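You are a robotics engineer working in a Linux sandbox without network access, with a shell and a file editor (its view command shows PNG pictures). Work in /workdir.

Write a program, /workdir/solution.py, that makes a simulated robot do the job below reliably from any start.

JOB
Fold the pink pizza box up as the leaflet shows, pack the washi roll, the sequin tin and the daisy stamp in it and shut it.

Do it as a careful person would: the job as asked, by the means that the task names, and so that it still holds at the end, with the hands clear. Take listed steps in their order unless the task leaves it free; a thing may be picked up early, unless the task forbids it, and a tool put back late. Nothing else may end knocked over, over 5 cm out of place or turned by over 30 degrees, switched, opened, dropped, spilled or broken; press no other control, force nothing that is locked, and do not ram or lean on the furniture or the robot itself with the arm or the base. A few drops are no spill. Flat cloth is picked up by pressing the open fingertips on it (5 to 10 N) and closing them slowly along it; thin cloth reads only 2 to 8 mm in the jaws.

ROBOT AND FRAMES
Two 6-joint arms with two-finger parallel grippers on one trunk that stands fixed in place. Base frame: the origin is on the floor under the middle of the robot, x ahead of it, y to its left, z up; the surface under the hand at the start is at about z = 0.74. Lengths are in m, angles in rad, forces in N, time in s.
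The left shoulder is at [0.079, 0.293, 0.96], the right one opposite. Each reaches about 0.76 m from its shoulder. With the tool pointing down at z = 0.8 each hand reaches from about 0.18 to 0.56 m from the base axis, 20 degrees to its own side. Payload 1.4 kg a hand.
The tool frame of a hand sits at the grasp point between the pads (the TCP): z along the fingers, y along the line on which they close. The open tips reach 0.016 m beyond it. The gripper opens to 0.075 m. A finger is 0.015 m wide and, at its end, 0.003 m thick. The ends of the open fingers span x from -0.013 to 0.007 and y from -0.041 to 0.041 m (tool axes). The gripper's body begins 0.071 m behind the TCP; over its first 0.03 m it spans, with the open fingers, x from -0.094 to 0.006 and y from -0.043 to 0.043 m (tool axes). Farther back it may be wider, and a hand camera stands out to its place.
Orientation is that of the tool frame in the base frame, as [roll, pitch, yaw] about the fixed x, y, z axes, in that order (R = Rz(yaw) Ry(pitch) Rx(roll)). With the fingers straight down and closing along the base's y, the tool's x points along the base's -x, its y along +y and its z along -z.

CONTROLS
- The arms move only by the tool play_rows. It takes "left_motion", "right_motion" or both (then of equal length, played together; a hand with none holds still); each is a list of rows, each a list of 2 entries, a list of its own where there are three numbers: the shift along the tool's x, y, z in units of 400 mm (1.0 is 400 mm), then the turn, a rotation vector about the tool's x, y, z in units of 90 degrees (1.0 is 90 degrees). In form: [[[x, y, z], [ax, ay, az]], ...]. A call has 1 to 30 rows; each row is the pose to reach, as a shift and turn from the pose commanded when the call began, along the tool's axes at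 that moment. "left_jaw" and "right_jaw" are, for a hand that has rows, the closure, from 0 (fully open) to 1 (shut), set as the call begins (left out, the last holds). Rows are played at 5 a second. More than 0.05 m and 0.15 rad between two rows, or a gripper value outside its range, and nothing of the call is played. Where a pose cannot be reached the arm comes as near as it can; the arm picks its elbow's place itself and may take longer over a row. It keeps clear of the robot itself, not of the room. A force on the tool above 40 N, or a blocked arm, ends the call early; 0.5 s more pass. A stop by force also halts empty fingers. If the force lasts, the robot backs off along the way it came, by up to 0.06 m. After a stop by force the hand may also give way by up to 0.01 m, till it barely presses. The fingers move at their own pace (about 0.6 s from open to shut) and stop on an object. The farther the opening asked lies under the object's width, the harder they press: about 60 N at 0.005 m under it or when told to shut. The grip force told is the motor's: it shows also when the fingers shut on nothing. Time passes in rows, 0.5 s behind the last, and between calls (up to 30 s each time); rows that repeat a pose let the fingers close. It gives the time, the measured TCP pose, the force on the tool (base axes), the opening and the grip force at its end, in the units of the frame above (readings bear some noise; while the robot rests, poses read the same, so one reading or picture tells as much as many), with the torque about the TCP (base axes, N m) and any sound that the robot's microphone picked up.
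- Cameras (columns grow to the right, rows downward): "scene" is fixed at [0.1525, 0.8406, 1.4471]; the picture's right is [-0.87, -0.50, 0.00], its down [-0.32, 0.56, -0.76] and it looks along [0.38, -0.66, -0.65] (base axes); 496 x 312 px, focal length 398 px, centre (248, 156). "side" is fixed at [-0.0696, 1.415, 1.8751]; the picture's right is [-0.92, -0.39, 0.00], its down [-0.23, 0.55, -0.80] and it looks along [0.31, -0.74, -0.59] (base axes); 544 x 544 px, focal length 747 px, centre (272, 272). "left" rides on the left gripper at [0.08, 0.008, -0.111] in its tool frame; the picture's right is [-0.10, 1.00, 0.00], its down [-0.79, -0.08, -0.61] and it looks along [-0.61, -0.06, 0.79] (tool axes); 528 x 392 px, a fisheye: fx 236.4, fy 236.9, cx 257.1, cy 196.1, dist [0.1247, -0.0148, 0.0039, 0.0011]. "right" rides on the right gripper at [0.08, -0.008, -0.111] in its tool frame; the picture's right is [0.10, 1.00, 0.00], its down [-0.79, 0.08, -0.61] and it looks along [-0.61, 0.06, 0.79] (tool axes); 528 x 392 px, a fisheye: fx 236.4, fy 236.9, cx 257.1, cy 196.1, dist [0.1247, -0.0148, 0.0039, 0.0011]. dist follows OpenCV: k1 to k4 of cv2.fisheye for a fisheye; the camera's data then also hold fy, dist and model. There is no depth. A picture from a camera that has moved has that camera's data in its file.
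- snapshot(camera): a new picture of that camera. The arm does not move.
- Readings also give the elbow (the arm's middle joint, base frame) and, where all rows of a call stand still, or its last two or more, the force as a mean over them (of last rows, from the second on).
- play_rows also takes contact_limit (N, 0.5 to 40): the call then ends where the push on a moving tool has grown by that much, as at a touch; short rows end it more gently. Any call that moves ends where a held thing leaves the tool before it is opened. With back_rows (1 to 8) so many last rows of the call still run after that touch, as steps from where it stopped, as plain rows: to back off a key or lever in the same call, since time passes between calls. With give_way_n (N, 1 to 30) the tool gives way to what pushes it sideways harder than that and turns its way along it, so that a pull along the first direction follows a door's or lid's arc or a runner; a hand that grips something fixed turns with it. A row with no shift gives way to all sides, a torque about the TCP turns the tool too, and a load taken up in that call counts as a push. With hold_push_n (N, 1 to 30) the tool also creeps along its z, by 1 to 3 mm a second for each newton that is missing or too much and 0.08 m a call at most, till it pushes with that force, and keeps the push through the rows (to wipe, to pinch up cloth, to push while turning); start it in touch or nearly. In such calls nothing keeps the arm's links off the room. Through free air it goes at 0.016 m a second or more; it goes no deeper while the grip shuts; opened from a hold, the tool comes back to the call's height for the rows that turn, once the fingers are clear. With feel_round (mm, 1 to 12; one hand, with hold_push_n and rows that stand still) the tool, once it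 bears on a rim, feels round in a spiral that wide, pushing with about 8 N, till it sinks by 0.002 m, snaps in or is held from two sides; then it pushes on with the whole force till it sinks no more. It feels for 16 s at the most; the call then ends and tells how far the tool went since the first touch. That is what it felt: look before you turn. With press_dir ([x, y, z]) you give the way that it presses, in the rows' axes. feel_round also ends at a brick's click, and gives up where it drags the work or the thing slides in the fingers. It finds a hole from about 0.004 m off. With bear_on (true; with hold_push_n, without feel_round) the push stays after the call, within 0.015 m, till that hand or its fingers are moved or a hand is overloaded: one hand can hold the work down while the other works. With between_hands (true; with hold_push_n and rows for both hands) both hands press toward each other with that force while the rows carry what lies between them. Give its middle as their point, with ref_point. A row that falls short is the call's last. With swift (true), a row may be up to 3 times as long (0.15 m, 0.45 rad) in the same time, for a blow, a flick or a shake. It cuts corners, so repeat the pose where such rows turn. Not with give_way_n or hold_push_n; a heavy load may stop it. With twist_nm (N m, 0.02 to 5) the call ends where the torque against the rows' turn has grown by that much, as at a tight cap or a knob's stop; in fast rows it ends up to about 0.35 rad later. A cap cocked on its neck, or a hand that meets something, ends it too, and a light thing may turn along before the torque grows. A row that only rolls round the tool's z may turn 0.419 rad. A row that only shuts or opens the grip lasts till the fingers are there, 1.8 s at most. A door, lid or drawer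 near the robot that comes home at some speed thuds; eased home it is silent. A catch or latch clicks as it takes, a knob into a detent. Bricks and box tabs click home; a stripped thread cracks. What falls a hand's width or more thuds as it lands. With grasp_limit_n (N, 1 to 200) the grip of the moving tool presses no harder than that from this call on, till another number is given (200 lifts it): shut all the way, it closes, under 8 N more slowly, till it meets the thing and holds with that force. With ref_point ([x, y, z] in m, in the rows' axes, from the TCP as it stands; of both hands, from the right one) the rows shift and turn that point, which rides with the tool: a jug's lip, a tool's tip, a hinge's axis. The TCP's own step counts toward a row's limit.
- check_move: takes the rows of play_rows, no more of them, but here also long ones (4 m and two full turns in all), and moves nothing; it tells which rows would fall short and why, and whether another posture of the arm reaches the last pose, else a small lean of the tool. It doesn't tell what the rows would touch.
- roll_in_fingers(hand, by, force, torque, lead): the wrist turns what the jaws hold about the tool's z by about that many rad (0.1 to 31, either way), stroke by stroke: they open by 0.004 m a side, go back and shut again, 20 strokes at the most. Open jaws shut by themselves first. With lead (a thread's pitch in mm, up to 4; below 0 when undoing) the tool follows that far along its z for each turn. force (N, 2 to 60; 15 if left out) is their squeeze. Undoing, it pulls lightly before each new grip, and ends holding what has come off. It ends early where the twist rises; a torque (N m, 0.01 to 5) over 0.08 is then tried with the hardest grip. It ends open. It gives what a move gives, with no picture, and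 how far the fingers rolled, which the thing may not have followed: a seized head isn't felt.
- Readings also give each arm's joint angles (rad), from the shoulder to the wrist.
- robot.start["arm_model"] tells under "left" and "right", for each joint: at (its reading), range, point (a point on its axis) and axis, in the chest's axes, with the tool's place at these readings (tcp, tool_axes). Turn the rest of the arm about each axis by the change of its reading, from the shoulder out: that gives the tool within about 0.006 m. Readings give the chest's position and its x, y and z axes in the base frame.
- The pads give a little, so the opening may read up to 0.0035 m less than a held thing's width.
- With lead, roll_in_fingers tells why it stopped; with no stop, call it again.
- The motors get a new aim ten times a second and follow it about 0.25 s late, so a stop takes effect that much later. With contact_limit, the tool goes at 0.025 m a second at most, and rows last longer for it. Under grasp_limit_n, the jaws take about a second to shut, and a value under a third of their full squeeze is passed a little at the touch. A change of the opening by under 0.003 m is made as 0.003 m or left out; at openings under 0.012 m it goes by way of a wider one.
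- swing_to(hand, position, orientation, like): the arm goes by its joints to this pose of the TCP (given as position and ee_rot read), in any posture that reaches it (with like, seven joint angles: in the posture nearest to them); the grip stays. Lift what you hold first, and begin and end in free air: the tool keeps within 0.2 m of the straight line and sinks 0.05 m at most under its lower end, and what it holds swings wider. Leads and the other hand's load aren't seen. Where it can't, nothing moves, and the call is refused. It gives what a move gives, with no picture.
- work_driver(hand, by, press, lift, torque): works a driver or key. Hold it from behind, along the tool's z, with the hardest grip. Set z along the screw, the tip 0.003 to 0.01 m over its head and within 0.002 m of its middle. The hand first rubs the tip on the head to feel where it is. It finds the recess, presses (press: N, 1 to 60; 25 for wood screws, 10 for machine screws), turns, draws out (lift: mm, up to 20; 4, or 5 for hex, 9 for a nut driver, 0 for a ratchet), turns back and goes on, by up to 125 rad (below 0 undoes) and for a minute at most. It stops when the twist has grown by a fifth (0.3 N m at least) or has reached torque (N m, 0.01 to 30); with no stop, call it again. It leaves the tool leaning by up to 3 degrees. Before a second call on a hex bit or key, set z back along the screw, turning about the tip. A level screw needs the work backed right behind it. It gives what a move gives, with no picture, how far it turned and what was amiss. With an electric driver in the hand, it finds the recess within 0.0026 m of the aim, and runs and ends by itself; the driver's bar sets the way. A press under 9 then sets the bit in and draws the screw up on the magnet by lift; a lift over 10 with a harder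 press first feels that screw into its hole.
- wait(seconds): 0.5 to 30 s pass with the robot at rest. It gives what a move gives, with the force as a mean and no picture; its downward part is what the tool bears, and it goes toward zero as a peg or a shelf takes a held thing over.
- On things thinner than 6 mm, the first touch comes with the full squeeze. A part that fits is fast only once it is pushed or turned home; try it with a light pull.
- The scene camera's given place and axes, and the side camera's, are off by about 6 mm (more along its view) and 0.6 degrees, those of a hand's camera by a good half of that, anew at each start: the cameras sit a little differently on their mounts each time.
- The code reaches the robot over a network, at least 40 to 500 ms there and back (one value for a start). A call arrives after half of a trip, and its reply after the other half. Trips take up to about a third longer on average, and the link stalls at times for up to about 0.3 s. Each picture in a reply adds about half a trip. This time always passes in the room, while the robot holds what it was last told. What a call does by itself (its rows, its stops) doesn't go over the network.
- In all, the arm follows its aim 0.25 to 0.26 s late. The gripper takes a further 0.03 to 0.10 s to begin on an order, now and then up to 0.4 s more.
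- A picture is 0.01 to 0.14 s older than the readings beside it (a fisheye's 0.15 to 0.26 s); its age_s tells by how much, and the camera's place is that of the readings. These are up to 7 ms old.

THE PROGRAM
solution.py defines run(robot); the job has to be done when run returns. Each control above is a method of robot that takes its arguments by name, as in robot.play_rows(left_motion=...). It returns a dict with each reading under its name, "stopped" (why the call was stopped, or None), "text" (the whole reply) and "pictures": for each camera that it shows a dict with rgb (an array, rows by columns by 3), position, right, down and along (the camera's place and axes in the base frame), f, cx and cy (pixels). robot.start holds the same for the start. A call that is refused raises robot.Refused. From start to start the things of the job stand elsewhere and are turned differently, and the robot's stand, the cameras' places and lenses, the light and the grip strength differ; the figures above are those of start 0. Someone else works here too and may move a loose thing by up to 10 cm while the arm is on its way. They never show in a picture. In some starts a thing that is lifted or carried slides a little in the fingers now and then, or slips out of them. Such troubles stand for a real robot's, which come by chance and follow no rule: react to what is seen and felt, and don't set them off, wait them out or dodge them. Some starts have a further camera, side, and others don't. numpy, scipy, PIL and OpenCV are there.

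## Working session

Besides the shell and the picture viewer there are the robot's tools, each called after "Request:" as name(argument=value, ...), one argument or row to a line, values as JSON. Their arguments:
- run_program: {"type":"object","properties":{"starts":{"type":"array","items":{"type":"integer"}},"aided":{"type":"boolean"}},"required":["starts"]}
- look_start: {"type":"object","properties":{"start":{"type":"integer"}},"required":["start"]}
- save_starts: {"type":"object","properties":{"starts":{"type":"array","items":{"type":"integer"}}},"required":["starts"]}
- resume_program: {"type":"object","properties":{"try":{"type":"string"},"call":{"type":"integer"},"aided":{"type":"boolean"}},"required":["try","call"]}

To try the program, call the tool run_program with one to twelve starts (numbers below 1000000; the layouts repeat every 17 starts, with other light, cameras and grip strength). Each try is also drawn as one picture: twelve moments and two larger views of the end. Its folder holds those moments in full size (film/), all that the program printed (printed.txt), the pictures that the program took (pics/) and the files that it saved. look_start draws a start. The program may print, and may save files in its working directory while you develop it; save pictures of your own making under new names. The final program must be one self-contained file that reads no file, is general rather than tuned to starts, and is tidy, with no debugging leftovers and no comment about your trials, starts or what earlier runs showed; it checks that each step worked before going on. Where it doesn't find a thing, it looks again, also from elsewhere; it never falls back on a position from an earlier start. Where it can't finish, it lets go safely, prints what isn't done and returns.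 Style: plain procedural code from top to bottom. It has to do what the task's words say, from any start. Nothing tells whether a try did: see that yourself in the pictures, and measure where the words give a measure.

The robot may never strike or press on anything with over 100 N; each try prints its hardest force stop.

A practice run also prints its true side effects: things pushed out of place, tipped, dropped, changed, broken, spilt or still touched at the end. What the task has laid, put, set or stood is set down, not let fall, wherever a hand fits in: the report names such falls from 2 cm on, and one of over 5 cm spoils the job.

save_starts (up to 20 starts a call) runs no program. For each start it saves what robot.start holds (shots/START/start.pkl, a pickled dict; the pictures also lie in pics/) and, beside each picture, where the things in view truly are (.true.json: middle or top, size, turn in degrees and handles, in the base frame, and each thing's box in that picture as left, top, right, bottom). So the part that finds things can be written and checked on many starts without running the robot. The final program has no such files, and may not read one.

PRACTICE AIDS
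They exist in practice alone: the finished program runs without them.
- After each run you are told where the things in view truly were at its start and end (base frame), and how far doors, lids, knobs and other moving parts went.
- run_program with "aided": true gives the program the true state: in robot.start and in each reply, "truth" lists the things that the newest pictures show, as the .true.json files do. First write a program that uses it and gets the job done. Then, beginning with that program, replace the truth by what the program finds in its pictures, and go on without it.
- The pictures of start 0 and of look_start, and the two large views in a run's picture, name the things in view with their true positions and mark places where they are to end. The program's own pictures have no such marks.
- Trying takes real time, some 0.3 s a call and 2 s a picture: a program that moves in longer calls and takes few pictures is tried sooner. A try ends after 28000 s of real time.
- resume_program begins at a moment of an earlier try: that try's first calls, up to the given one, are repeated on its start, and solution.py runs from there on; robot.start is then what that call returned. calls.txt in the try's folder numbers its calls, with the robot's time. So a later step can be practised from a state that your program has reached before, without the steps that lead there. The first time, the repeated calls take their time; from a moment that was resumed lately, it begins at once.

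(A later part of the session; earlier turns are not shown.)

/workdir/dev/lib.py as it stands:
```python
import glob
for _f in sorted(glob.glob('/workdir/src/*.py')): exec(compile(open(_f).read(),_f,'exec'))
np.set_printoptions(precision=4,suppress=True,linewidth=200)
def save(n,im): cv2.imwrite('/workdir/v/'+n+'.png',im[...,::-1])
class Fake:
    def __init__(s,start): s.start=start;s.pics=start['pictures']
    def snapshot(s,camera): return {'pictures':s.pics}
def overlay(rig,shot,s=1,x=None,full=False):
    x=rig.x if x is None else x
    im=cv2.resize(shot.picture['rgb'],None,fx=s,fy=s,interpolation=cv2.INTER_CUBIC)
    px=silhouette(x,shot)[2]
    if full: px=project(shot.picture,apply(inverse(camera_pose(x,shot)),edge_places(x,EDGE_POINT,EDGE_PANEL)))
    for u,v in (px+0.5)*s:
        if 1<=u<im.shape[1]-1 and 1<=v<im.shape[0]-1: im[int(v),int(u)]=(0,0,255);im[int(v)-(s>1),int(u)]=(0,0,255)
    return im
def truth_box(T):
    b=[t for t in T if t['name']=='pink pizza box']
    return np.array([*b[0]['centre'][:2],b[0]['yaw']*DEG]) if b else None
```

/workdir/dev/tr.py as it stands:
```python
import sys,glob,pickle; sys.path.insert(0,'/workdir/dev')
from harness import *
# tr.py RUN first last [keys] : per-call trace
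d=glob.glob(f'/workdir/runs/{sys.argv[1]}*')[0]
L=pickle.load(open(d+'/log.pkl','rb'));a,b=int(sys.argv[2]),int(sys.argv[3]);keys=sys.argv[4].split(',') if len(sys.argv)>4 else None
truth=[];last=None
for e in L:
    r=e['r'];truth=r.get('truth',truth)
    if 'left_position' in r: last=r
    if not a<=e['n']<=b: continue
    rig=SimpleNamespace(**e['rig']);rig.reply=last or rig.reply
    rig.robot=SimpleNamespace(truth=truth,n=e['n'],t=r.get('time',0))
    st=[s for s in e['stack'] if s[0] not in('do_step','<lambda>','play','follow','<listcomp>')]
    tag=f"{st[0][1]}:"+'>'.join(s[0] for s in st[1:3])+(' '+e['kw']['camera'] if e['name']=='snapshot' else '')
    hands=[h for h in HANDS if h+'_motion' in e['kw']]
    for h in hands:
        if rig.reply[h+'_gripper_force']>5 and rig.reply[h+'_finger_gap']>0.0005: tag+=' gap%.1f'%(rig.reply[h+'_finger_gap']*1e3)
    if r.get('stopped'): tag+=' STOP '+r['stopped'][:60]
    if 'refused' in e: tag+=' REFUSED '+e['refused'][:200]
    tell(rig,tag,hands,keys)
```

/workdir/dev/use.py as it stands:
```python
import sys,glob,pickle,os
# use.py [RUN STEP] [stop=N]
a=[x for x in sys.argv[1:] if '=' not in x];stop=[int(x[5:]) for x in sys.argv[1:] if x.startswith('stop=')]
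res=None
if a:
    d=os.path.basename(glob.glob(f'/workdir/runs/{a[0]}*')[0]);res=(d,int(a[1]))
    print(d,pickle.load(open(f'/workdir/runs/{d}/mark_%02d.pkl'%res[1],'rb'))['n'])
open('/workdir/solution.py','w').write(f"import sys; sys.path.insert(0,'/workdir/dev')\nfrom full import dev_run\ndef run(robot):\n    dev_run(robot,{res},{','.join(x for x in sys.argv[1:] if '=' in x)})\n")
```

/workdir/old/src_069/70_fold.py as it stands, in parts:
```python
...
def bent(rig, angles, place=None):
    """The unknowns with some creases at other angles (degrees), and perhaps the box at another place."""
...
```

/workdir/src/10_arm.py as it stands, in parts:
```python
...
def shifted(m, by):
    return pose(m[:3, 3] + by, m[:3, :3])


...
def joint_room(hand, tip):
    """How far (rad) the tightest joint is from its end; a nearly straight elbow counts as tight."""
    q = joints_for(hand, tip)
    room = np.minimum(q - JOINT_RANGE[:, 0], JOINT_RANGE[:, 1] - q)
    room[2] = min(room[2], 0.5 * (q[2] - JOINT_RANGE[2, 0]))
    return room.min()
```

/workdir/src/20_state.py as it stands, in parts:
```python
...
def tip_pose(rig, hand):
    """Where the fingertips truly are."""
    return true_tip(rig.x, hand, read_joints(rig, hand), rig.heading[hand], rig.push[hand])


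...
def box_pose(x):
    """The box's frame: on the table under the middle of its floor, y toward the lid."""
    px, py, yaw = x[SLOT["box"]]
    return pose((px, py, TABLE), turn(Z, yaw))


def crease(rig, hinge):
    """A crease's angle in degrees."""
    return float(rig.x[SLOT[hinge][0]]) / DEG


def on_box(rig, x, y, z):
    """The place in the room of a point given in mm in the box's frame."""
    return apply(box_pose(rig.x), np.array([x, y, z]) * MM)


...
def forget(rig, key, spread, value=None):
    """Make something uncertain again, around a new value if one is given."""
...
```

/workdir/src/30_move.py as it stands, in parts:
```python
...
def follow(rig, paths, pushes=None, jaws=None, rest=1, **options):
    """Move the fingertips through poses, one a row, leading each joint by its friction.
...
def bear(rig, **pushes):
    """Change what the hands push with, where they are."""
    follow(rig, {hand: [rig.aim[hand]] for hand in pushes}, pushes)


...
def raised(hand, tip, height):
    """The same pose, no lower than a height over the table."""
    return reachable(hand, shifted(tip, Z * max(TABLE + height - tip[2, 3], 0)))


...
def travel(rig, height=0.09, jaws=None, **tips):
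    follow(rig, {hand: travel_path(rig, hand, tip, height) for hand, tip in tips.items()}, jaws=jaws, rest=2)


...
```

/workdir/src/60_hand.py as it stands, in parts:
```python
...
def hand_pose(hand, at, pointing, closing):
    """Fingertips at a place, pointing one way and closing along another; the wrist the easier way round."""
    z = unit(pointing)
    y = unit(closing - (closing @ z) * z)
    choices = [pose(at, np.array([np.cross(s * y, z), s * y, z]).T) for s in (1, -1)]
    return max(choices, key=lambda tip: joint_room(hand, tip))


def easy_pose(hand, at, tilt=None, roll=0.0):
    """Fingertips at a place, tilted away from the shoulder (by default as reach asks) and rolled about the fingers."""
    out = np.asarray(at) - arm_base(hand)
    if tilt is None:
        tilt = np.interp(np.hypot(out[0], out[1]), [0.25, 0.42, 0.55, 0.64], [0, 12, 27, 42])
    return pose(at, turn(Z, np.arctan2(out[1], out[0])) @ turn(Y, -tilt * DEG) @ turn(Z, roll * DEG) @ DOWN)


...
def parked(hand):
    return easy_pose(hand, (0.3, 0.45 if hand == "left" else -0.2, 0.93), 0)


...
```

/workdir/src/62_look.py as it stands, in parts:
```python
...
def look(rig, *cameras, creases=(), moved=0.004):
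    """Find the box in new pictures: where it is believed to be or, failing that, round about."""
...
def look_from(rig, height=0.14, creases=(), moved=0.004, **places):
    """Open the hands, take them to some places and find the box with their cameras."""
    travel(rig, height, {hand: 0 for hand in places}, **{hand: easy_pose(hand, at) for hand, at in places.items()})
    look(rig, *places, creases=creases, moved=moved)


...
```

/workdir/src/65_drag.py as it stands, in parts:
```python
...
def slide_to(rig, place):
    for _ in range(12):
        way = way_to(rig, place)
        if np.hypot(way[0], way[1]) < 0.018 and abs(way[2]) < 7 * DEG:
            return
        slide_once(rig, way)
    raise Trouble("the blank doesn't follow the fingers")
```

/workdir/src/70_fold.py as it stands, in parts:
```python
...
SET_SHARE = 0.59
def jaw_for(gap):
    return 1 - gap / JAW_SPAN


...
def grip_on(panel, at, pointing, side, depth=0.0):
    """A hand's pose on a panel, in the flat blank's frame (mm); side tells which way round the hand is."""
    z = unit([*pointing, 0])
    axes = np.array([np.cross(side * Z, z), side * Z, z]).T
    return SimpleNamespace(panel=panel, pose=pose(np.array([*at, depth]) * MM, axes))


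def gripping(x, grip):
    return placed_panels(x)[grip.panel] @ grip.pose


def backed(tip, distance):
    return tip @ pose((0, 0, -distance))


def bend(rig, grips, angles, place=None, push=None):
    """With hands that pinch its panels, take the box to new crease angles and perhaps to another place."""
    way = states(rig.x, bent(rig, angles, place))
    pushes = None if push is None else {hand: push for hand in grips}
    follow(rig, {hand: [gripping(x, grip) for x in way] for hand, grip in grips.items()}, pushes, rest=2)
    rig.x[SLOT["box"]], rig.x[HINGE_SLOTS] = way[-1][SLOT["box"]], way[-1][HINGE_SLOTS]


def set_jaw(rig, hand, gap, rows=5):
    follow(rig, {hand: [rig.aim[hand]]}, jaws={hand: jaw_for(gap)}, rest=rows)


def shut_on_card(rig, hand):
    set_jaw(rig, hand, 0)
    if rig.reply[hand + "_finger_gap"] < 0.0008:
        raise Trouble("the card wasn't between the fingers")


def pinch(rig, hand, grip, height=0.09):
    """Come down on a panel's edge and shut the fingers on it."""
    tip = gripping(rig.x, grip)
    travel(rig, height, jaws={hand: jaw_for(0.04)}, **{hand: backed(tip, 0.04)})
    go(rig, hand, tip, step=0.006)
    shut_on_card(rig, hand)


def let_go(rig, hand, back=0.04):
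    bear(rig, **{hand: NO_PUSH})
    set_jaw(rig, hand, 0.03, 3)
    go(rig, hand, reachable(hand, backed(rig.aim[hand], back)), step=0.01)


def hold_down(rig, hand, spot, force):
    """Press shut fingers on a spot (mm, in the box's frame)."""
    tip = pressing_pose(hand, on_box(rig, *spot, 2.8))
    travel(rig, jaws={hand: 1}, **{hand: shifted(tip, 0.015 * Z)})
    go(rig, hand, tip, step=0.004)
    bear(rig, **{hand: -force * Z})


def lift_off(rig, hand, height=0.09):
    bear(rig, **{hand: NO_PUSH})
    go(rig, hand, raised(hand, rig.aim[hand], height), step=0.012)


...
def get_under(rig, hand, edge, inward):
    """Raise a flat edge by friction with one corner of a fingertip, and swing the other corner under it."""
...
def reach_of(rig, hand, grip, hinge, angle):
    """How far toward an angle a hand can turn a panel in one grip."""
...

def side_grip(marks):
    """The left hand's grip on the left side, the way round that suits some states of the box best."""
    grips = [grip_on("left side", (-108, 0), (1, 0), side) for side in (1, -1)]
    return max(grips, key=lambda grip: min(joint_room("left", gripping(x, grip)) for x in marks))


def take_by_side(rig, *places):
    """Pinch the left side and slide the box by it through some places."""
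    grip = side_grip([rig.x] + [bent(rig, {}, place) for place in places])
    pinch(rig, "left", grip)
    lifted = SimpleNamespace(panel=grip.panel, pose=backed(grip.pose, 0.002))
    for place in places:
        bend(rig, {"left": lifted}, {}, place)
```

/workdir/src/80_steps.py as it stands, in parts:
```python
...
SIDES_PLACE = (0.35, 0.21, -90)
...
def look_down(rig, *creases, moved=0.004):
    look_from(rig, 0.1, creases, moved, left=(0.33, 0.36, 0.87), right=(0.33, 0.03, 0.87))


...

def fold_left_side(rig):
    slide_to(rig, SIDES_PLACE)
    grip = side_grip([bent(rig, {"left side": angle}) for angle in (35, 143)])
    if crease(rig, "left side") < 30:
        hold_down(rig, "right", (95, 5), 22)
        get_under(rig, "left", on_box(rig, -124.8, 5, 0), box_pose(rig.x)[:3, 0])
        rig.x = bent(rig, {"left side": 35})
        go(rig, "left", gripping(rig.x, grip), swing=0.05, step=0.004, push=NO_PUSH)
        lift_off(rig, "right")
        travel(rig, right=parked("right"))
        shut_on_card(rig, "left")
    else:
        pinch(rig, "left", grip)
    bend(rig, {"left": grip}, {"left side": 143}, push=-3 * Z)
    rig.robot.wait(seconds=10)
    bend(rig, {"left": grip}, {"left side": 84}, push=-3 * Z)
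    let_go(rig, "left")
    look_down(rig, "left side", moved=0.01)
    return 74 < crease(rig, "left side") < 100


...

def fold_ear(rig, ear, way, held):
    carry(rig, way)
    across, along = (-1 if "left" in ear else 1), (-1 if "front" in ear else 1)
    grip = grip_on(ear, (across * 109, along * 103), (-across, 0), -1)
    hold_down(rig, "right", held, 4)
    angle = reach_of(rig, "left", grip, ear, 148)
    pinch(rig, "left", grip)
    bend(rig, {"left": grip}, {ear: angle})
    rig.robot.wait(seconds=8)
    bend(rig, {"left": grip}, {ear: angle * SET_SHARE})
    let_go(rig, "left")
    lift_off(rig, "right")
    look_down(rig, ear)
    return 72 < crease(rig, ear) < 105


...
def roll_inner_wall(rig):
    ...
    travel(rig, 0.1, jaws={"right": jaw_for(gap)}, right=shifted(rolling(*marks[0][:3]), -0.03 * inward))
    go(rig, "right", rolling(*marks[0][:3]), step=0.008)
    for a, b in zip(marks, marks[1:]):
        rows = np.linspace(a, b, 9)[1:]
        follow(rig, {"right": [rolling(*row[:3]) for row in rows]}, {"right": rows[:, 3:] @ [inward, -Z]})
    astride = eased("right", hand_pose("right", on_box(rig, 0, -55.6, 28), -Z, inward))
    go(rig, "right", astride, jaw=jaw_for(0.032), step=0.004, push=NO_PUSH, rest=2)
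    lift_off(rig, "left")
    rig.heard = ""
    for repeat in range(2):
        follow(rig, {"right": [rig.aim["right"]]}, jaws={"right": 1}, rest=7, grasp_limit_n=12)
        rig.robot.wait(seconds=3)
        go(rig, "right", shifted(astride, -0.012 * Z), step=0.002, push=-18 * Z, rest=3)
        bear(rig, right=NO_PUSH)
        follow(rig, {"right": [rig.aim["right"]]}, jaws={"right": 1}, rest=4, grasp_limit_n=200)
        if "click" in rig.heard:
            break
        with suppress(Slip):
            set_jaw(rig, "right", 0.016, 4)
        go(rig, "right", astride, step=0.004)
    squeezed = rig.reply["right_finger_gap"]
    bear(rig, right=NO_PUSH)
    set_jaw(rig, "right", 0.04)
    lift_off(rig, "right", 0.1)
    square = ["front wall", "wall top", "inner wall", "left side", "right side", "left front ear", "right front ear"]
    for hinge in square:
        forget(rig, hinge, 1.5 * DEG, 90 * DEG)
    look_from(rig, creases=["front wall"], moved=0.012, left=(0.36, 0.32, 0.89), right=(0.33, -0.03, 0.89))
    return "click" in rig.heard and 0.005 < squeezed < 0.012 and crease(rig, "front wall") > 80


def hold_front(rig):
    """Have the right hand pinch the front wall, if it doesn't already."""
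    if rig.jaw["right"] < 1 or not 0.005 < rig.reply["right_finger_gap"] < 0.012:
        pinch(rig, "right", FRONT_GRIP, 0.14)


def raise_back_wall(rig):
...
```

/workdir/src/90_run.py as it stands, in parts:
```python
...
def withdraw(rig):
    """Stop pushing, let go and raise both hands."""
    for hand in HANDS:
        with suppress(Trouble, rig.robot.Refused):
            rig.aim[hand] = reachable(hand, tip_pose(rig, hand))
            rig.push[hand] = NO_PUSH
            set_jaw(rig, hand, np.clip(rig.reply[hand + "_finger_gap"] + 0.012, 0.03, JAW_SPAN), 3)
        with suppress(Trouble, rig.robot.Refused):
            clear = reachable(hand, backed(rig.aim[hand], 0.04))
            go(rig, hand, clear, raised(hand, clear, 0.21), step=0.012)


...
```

```bash
cd /workdir && cat runs/072*/trace.txt | cut -c1-150; python3 dev/tr.py 072 291 312 Ls,fw,top,in | cut -c1-150
```

```text
   [304] ['stopped: stopped in row 8 (right hand): the force on the tool passed its limit at 40 N (the readings are from after the stop); the commande
Tried to roll the inner wall over, but a move ended early: stopped in row 8 (right hand): the force on the tool passed its limit at 40 N (the readings
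   [305] ['stops so far: 1, the hardest at 40 N']
   [306] ['stops so far: 1, the hardest at 40 N']
   [307] ['stops so far: 1, the hardest at 40 N']
   [308] ['stops so far: 1, the hardest at 40 N']
[308 810s] #9 roll the inner wall over: Ls=89 Rs=89 Lfe=90 Rfe=90 Lbe=87 Rbe=84 fw=90 top=78 in=101 box 335,193,3 est+2-17-0
   [309] ['stops so far: 1, the hardest at 40 N']
   [310] ['stops so far: 1, the hardest at 40 N']
   [311] ['stops so far: 1, the hardest at 40 N']
   [312] ['right hand out of reach, approached as far as the arm can: row 5 (row 5: the arm would meet the other arm; short by 0.006 m and 0.017 rad)'
[291 767s] 141: Ls=90 fw=90 top=98 in=60 box 337,182,4 est+0-6-1 |r at -3,-72,17.3 err -3.3,-12.2,-7.8 F [-3 -2  4]
[292 768s] 143:go Ls=90 fw=88 top=95 in=50 box 337,182,4 tilt 1 est+0-6-1 |r at -3,-58,23.8 err -3.3,-2.4,-4.2 F [-3 -6  1]
[293 770s] 144:lift_off>bear Ls=90 fw=88 top=95 in=50 box 337,182,4 tilt 1 est+0-6-1 |l at 2,101,4.9 err -3.9,-3.0,1.9 F [ 2  0 10]
[294 773s] 144:lift_off>go Ls=90 fw=88 top=95 in=50 box 337,182,4 tilt 1 est+0-6-1 |l at 4,102,89.1 err -2.0,-2.6,-0.9 F [ 0  1 -2]
[295 776s] 147: gap20.9 Ls=90 fw=89 top=96 in=63 box 337,189,4 tilt 2 est+0-13-1 |r at -2,-57,25.2 err -2.3,-0.9,-2.8 F [-2 -5  1]
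[296 780s] 148: Ls=90 fw=89 top=96 in=63 box 337,189,4 tilt 2 est+0-13-1
[297 782s] 149:go gap21.2 Ls=90 fw=90 top=92 in=67 box 337,190,4 est+0-14-1 |r at -3,-54,21.5 err -2.6,1.5,5.5 F [ 0 -1 23]
[298 785s] 150:bear gap21.2 Ls=89 fw=90 top=91 in=68 box 337,190,4 est+0-14-1 |r at -3,-55,19.7 err -2.9,0.5,3.7 F [-3 -3  6]
[299 786s] 151: gap8.3 Ls=88 fw=90 top=71 in=110 box 341,203,3 tilt 1 est-4-27-0 |r at 1,-49,20.6 err 1.1,6.7,4.6 F [-1 -3  6]
[300 789s] 155:set_jaw gap14.4 Ls=88 fw=89 top=74 in=97 box 341,200,3 est-4-24-0 |r at 1,-50,18.7 err 0.8,5.9,2.7 F [-2 -4  4]
[301 790s] 156:go Ls=88 fw=89 top=74 in=97 box 337,194,4 tilt 2 est+0-18-1 |r at -2,-55,23.5 err -1.9,0.8,-4.5 F [ 0 -1 -2]
[302 793s] 147: gap10.1 Ls=88 fw=90 top=70 in=108 box 336,193,4 tilt 2 est+1-17-1 |r at -4,-56,25.3 err -3.5,-0.9,-2.7 F [-1 -1  0]
[303 797s] 148: Ls=88 fw=90 top=70 in=108 box 336,193,3 tilt 2 est+1-17-0
[304 799s] 149:go gap9.4 STOP stopped in row 8 (right hand): the force on the tool passed  Ls=89 fw=90 top=78 in=102 box 335,191,3 est+2-15-0 |r at -3
[305 800s] 28:set_jaw Ls=89 fw=90 top=78 in=102 box 335,191,3 est+2-15-0 |l at 6,100,91.2 err -0.1,-0.6,-0.1 F [-1  0  1]
[306 804s] 31:go Ls=89 fw=90 top=78 in=102 box 335,191,3 est+2-15-0 |l at 1,102,202.2 err -4.5,0.0,-7.8 F [ 0 -1 -2]
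[307 805s] 28:set_jaw Ls=89 fw=90 top=78 in=101 box 335,193,3 est+2-17-0 |r at -7,-63,6.6 err -0.7,-2.7,-0.1 F [-1 -1  2]
[308 810s] 31:go Ls=89 fw=90 top=78 in=101 box 335,193,3 est+2-17-0 |r at -5,-37,175.6 err -3.5,-5.8,-25.9 F [-2 -4 -1]
[309 811s] 28:set_jaw Ls=89 fw=90 top=78 in=101 box 335,193,3 est+2-17-0 |l at 1,101,202.8 err 0.2,-0.2,-0.2 F [2 0 0]
[310 813s] 31:go Ls=89 fw=90 top=78 in=101 box 335,193,3 est+2-17-0 |l at -4,103,235.0 err -4.1,1.2,-8.0 F [-2  0 -3]
[311 814s] 28:set_jaw Ls=89 fw=90 top=78 in=101 box 335,193,3 est+2-17-0 |r at -5,-37,171.7 err -0.6,-0.0,-3.8 F [-1 -3  0]
[312 816s] 31:go Ls=89 fw=90 top=78 in=101 box 335,193,3 est+2-17-0 |r at -16,-29,163.7 err -4.6,-4.9,-19.0 F [-1 -2  1]
```

```bash
cd /workdir && python3 - <<'E'
def sub(f,a,b,n=1):
    s=open(f).read(); assert a in s,(f,a); open(f,'w').write(s.replace(a,b,n))
f='src/80_steps.py'
s=open(f).read()
i=s.index('    rig.heard = ""');j=s.index('def hold_front')
s=s[:i]+'''    rig.heard = ""
    set_jaw(rig, "right", 0, 20)
    squeezed = rig.reply["right_finger_gap"]
    set_jaw(rig, "right", 0, 3, 12)
    for push in (14, 17, 20, 23):
        if "click" not in rig.heard and tip_pose(rig, "right")[2, 3] > TABLE + 0.016:
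            bear(rig, right=-push * Z)
    bear(rig, right=NO_PUSH)
    set_jaw(rig, "right", 0.04)
    lift_off(rig, "right", 0.1)
    square = ["front wall", "wall top", "inner wall", "left side", "right side", "left front ear", "right front ear"]
    for hinge in square:
        forget(rig, hinge, 1.5 * DEG, 90 * DEG)
    rig.x[SLOT["box"][:2]] += 0.012 * inward[:2]
    look_from(rig, creases=["front wall"], moved=0.01, left=(0.36, 0.32, 0.89), right=(0.33, -0.07, 0.89))
    if not 0.005 < squeezed < 0.012 or crease(rig, "front wall") < 80:
        return False
    on_top = hand_pose("left", on_box(rig, 0, -64.5, 51), -Z, box_pose(rig.x)[:3, 0])
    travel(rig, 0.1, {"left": 0}, left=shifted(on_top, 0.012 * Z))
    go(rig, "left", on_top, step=0.003)
    bear(rig, left=-8 * Z)
    bear(rig, left=-16 * Z)
    rig.robot.wait(seconds=5)
    lift_off(rig, "left", 0.1)
    look_from(rig, creases=["front wall"], left=(0.36, 0.32, 0.89), right=(0.33, -0.03, 0.89))
    return "click" in rig.heard and crease(rig, "front wall") > 80


'''+s[j:]
# sides: both by pinch
i=s.index('def fold_left_side');j=s.index('def fold_ear')
s=s[:i]+'''def raise_side(rig, side, angle):
    """With the same side's hand, get under a flat side, pinch it and take it to an angle."""
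    hand, sign = side.split()[0], (-1 if "left" in side else 1)
    grip = side_grip(hand, side, [bent(rig, {side: 35}), bent(rig, {side: angle})])
    get_under(rig, hand, on_box(rig, sign * 124.8, 0, 0), -sign * box_pose(rig.x)[:3, 0])
    rig.x = bent(rig, {side: 35})
    go(rig, hand, gripping(rig.x, grip), swing=0.05, step=0.004, push=NO_PUSH)
    return grip


def set_side(rig, side, grip):
    """With the left hand pinching a side, bend it far in, let it come back upright and see that it stays."""
    bend(rig, {"left": grip}, {side: 143}, push=-3 * Z)
    rig.robot.wait(seconds=10)
    bend(rig, {"left": grip}, {side: 84})
    let_go(rig, "left")
    look_down(rig, side, moved=0.01)
    return 74 < crease(rig, side) < 100


def fold_left_side(rig):
    slide_to(rig, SIDES_PLACE)
    if crease(rig, "left side") < 30:
        hold_down(rig, "right", (95, 0), 22)
        grip = raise_side(rig, "left side", 143)
        lift_off(rig, "right")
        travel(rig, right=parked("right"))
        shut_on_card(rig, "left")
    else:
        grip = side_grip("left", "left side", [rig.x, bent(rig, {"left side": 143})])
        pinch(rig, "left", grip)
    return set_side(rig, "left side", grip)


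def fold_right_side(rig):
    if crease(rig, "right side") < 35:
        take_by_side(rig, SIDES_PLACE)
        travel(rig, jaws={"right": 0}, right=easy_pose("right", on_box(rig, 130, 0, 90), 30))
        bear(rig, left=-18 * Z)
        look(rig, "right", moved=0.005)
        grip = raise_side(rig, "right side", 85)
        let_go(rig, "left")
        travel(rig, left=parked("left"))
        shut_on_card(rig, "right")
        bend(rig, {"right": grip}, {"right side": reach_of(rig, "right", grip, "right side", 100)}, push=-3 * Z)
        rig.robot.wait(seconds=6)
        bend(rig, {"right": grip}, {"right side": crease(rig, "right side") * SET_SHARE})
        let_go(rig, "right")
        look_down(rig, "right side", moved=0.01)
    travel(rig, right=parked("right"))
    grip = side_grip("left", "right side", [rig.x, bent(rig, {"right side": 143})])
    pinch(rig, "left", grip)
    return set_side(rig, "right side", grip)


'''+s[j:]
open(f,'w').write(s)
f='src/70_fold.py'
sub(f,'''def set_jaw(rig, hand, gap, rows=5):
    follow(rig, {hand: [rig.aim[hand]]}, jaws={hand: jaw_for(gap)}, rest=rows)''','''def set_jaw(rig, hand, gap, rows=5, force=200):
    follow(rig, {hand: [rig.aim[hand]]}, jaws={hand: jaw_for(gap)}, rest=rows, grasp_limit_n=force)''')
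sub(f,'''def side_grip(marks):
    """The left hand's grip on the left side, the way round that suits some states of the box best."""
    grips = [grip_on("left side", (-108, 0), (1, 0), side) for side in (1, -1)]
    return max(grips, key=lambda grip: min(joint_room("left", gripping(x, grip)) for x in marks))''','''def side_grip(hand, side, marks):
    """A hand's grip on the middle of a side, the way round that suits some states of the box best."""
    sign = -1 if "left" in side else 1
    grips = [grip_on(side, (sign * 108, 0), (-sign, 0), way) for way in (1, -1)]
    return max(grips, key=lambda grip: min(joint_room(hand, gripping(x, grip)) for x in marks))''')
sub(f,'side_grip([rig.x] +','side_grip("left", "left side", [rig.x] +')
f='src/90_run.py'
sub(f,'''            go(rig, hand, clear, raised(hand, clear, 0.21), step=0.012)
''','''            go(rig, hand, clear, step=0.01)
    for hand in HANDS:
        with suppress(Trouble, rig.robot.Refused):
            travel(rig, 0.2, **{hand: parked(hand)})
''')
E
cat > /tmp/c1.py <<'E'
import sys,pickle;sys.path.insert(0,'/workdir/dev')
from lib import *
rig=SimpleNamespace(**pickle.load(open('/workdir/runs/070_start0/mark_02.pkl','rb')))
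for pl in ((.35,.21,-90),(.365,.195,-97),(.335,.225,-83)):
  rig.x=bent(rig,{},pl)
  for h in HANDS:
    for w in (1,-1):
        g=grip_on('right side',(108,0),(-1,0),w)
        print(pl,h,w,[round(joint_room(h,gripping(bent(rig,{'right side':a}),g)),2).item() for a in (35,55,70,85,100,120,143)],round(joint_room(h,backed(gripping(bent(rig,{'right side':50}),g),.04)),2))
E
python3 /tmp/c1.py; python3 dev/use.py 070_start0 2 tries=1 stop=9
```

```text
(0.35, 0.21, -90) left 1 [-0.39, 0.23, 0.53, 0.76, 0.85, 0.91, 0.61] -0.08
(0.35, 0.21, -90) left -1 [-0.07, -0.13, -0.29, -0.44, -0.6, -0.82, -1.06] -0.04
(0.35, 0.21, -90) right 1 [0.81, 0.66, 0.49, 0.12, -0.46, -1.17, -1.98] 0.75
(0.35, 0.21, -90) right -1 [-0.02, -0.1, -0.09, -0.05, -0.12, -0.79, -1.59] -0.13
(0.365, 0.195, -97) left 1 [-0.36, 0.25, 0.53, 0.73, 0.8, 0.85, 0.61] -0.05
(0.365, 0.195, -97) left -1 [-0.02, -0.22, -0.39, -0.55, -0.71, -0.94, -0.93] -0.12
(0.365, 0.195, -97) right 1 [0.88, 0.73, 0.56, 0.26, -0.38, -1.11, -1.94] 0.82
(0.365, 0.195, -97) right -1 [0.09, 0.02, 0.02, 0.05, -0.12, -0.79, -1.61] -0.01
(0.335, 0.225, -83) left 1 [-0.37, 0.22, 0.53, 0.79, 0.89, 0.86, 0.61] -0.08
(0.335, 0.225, -83) left -1 [-0.1, -0.05, -0.2, -0.34, -0.49, -0.7, -0.99] 0.03
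(0.335, 0.225, -83) right 1 [0.72, 0.58, 0.4, -0.09, -0.55, -1.23, -2.03] 0.66
(0.335, 0.225, -83) right -1 [-0.14, -0.21, -0.2, -0.16, -0.13, -0.79, -1.57] -0.26
070_start0 90
```

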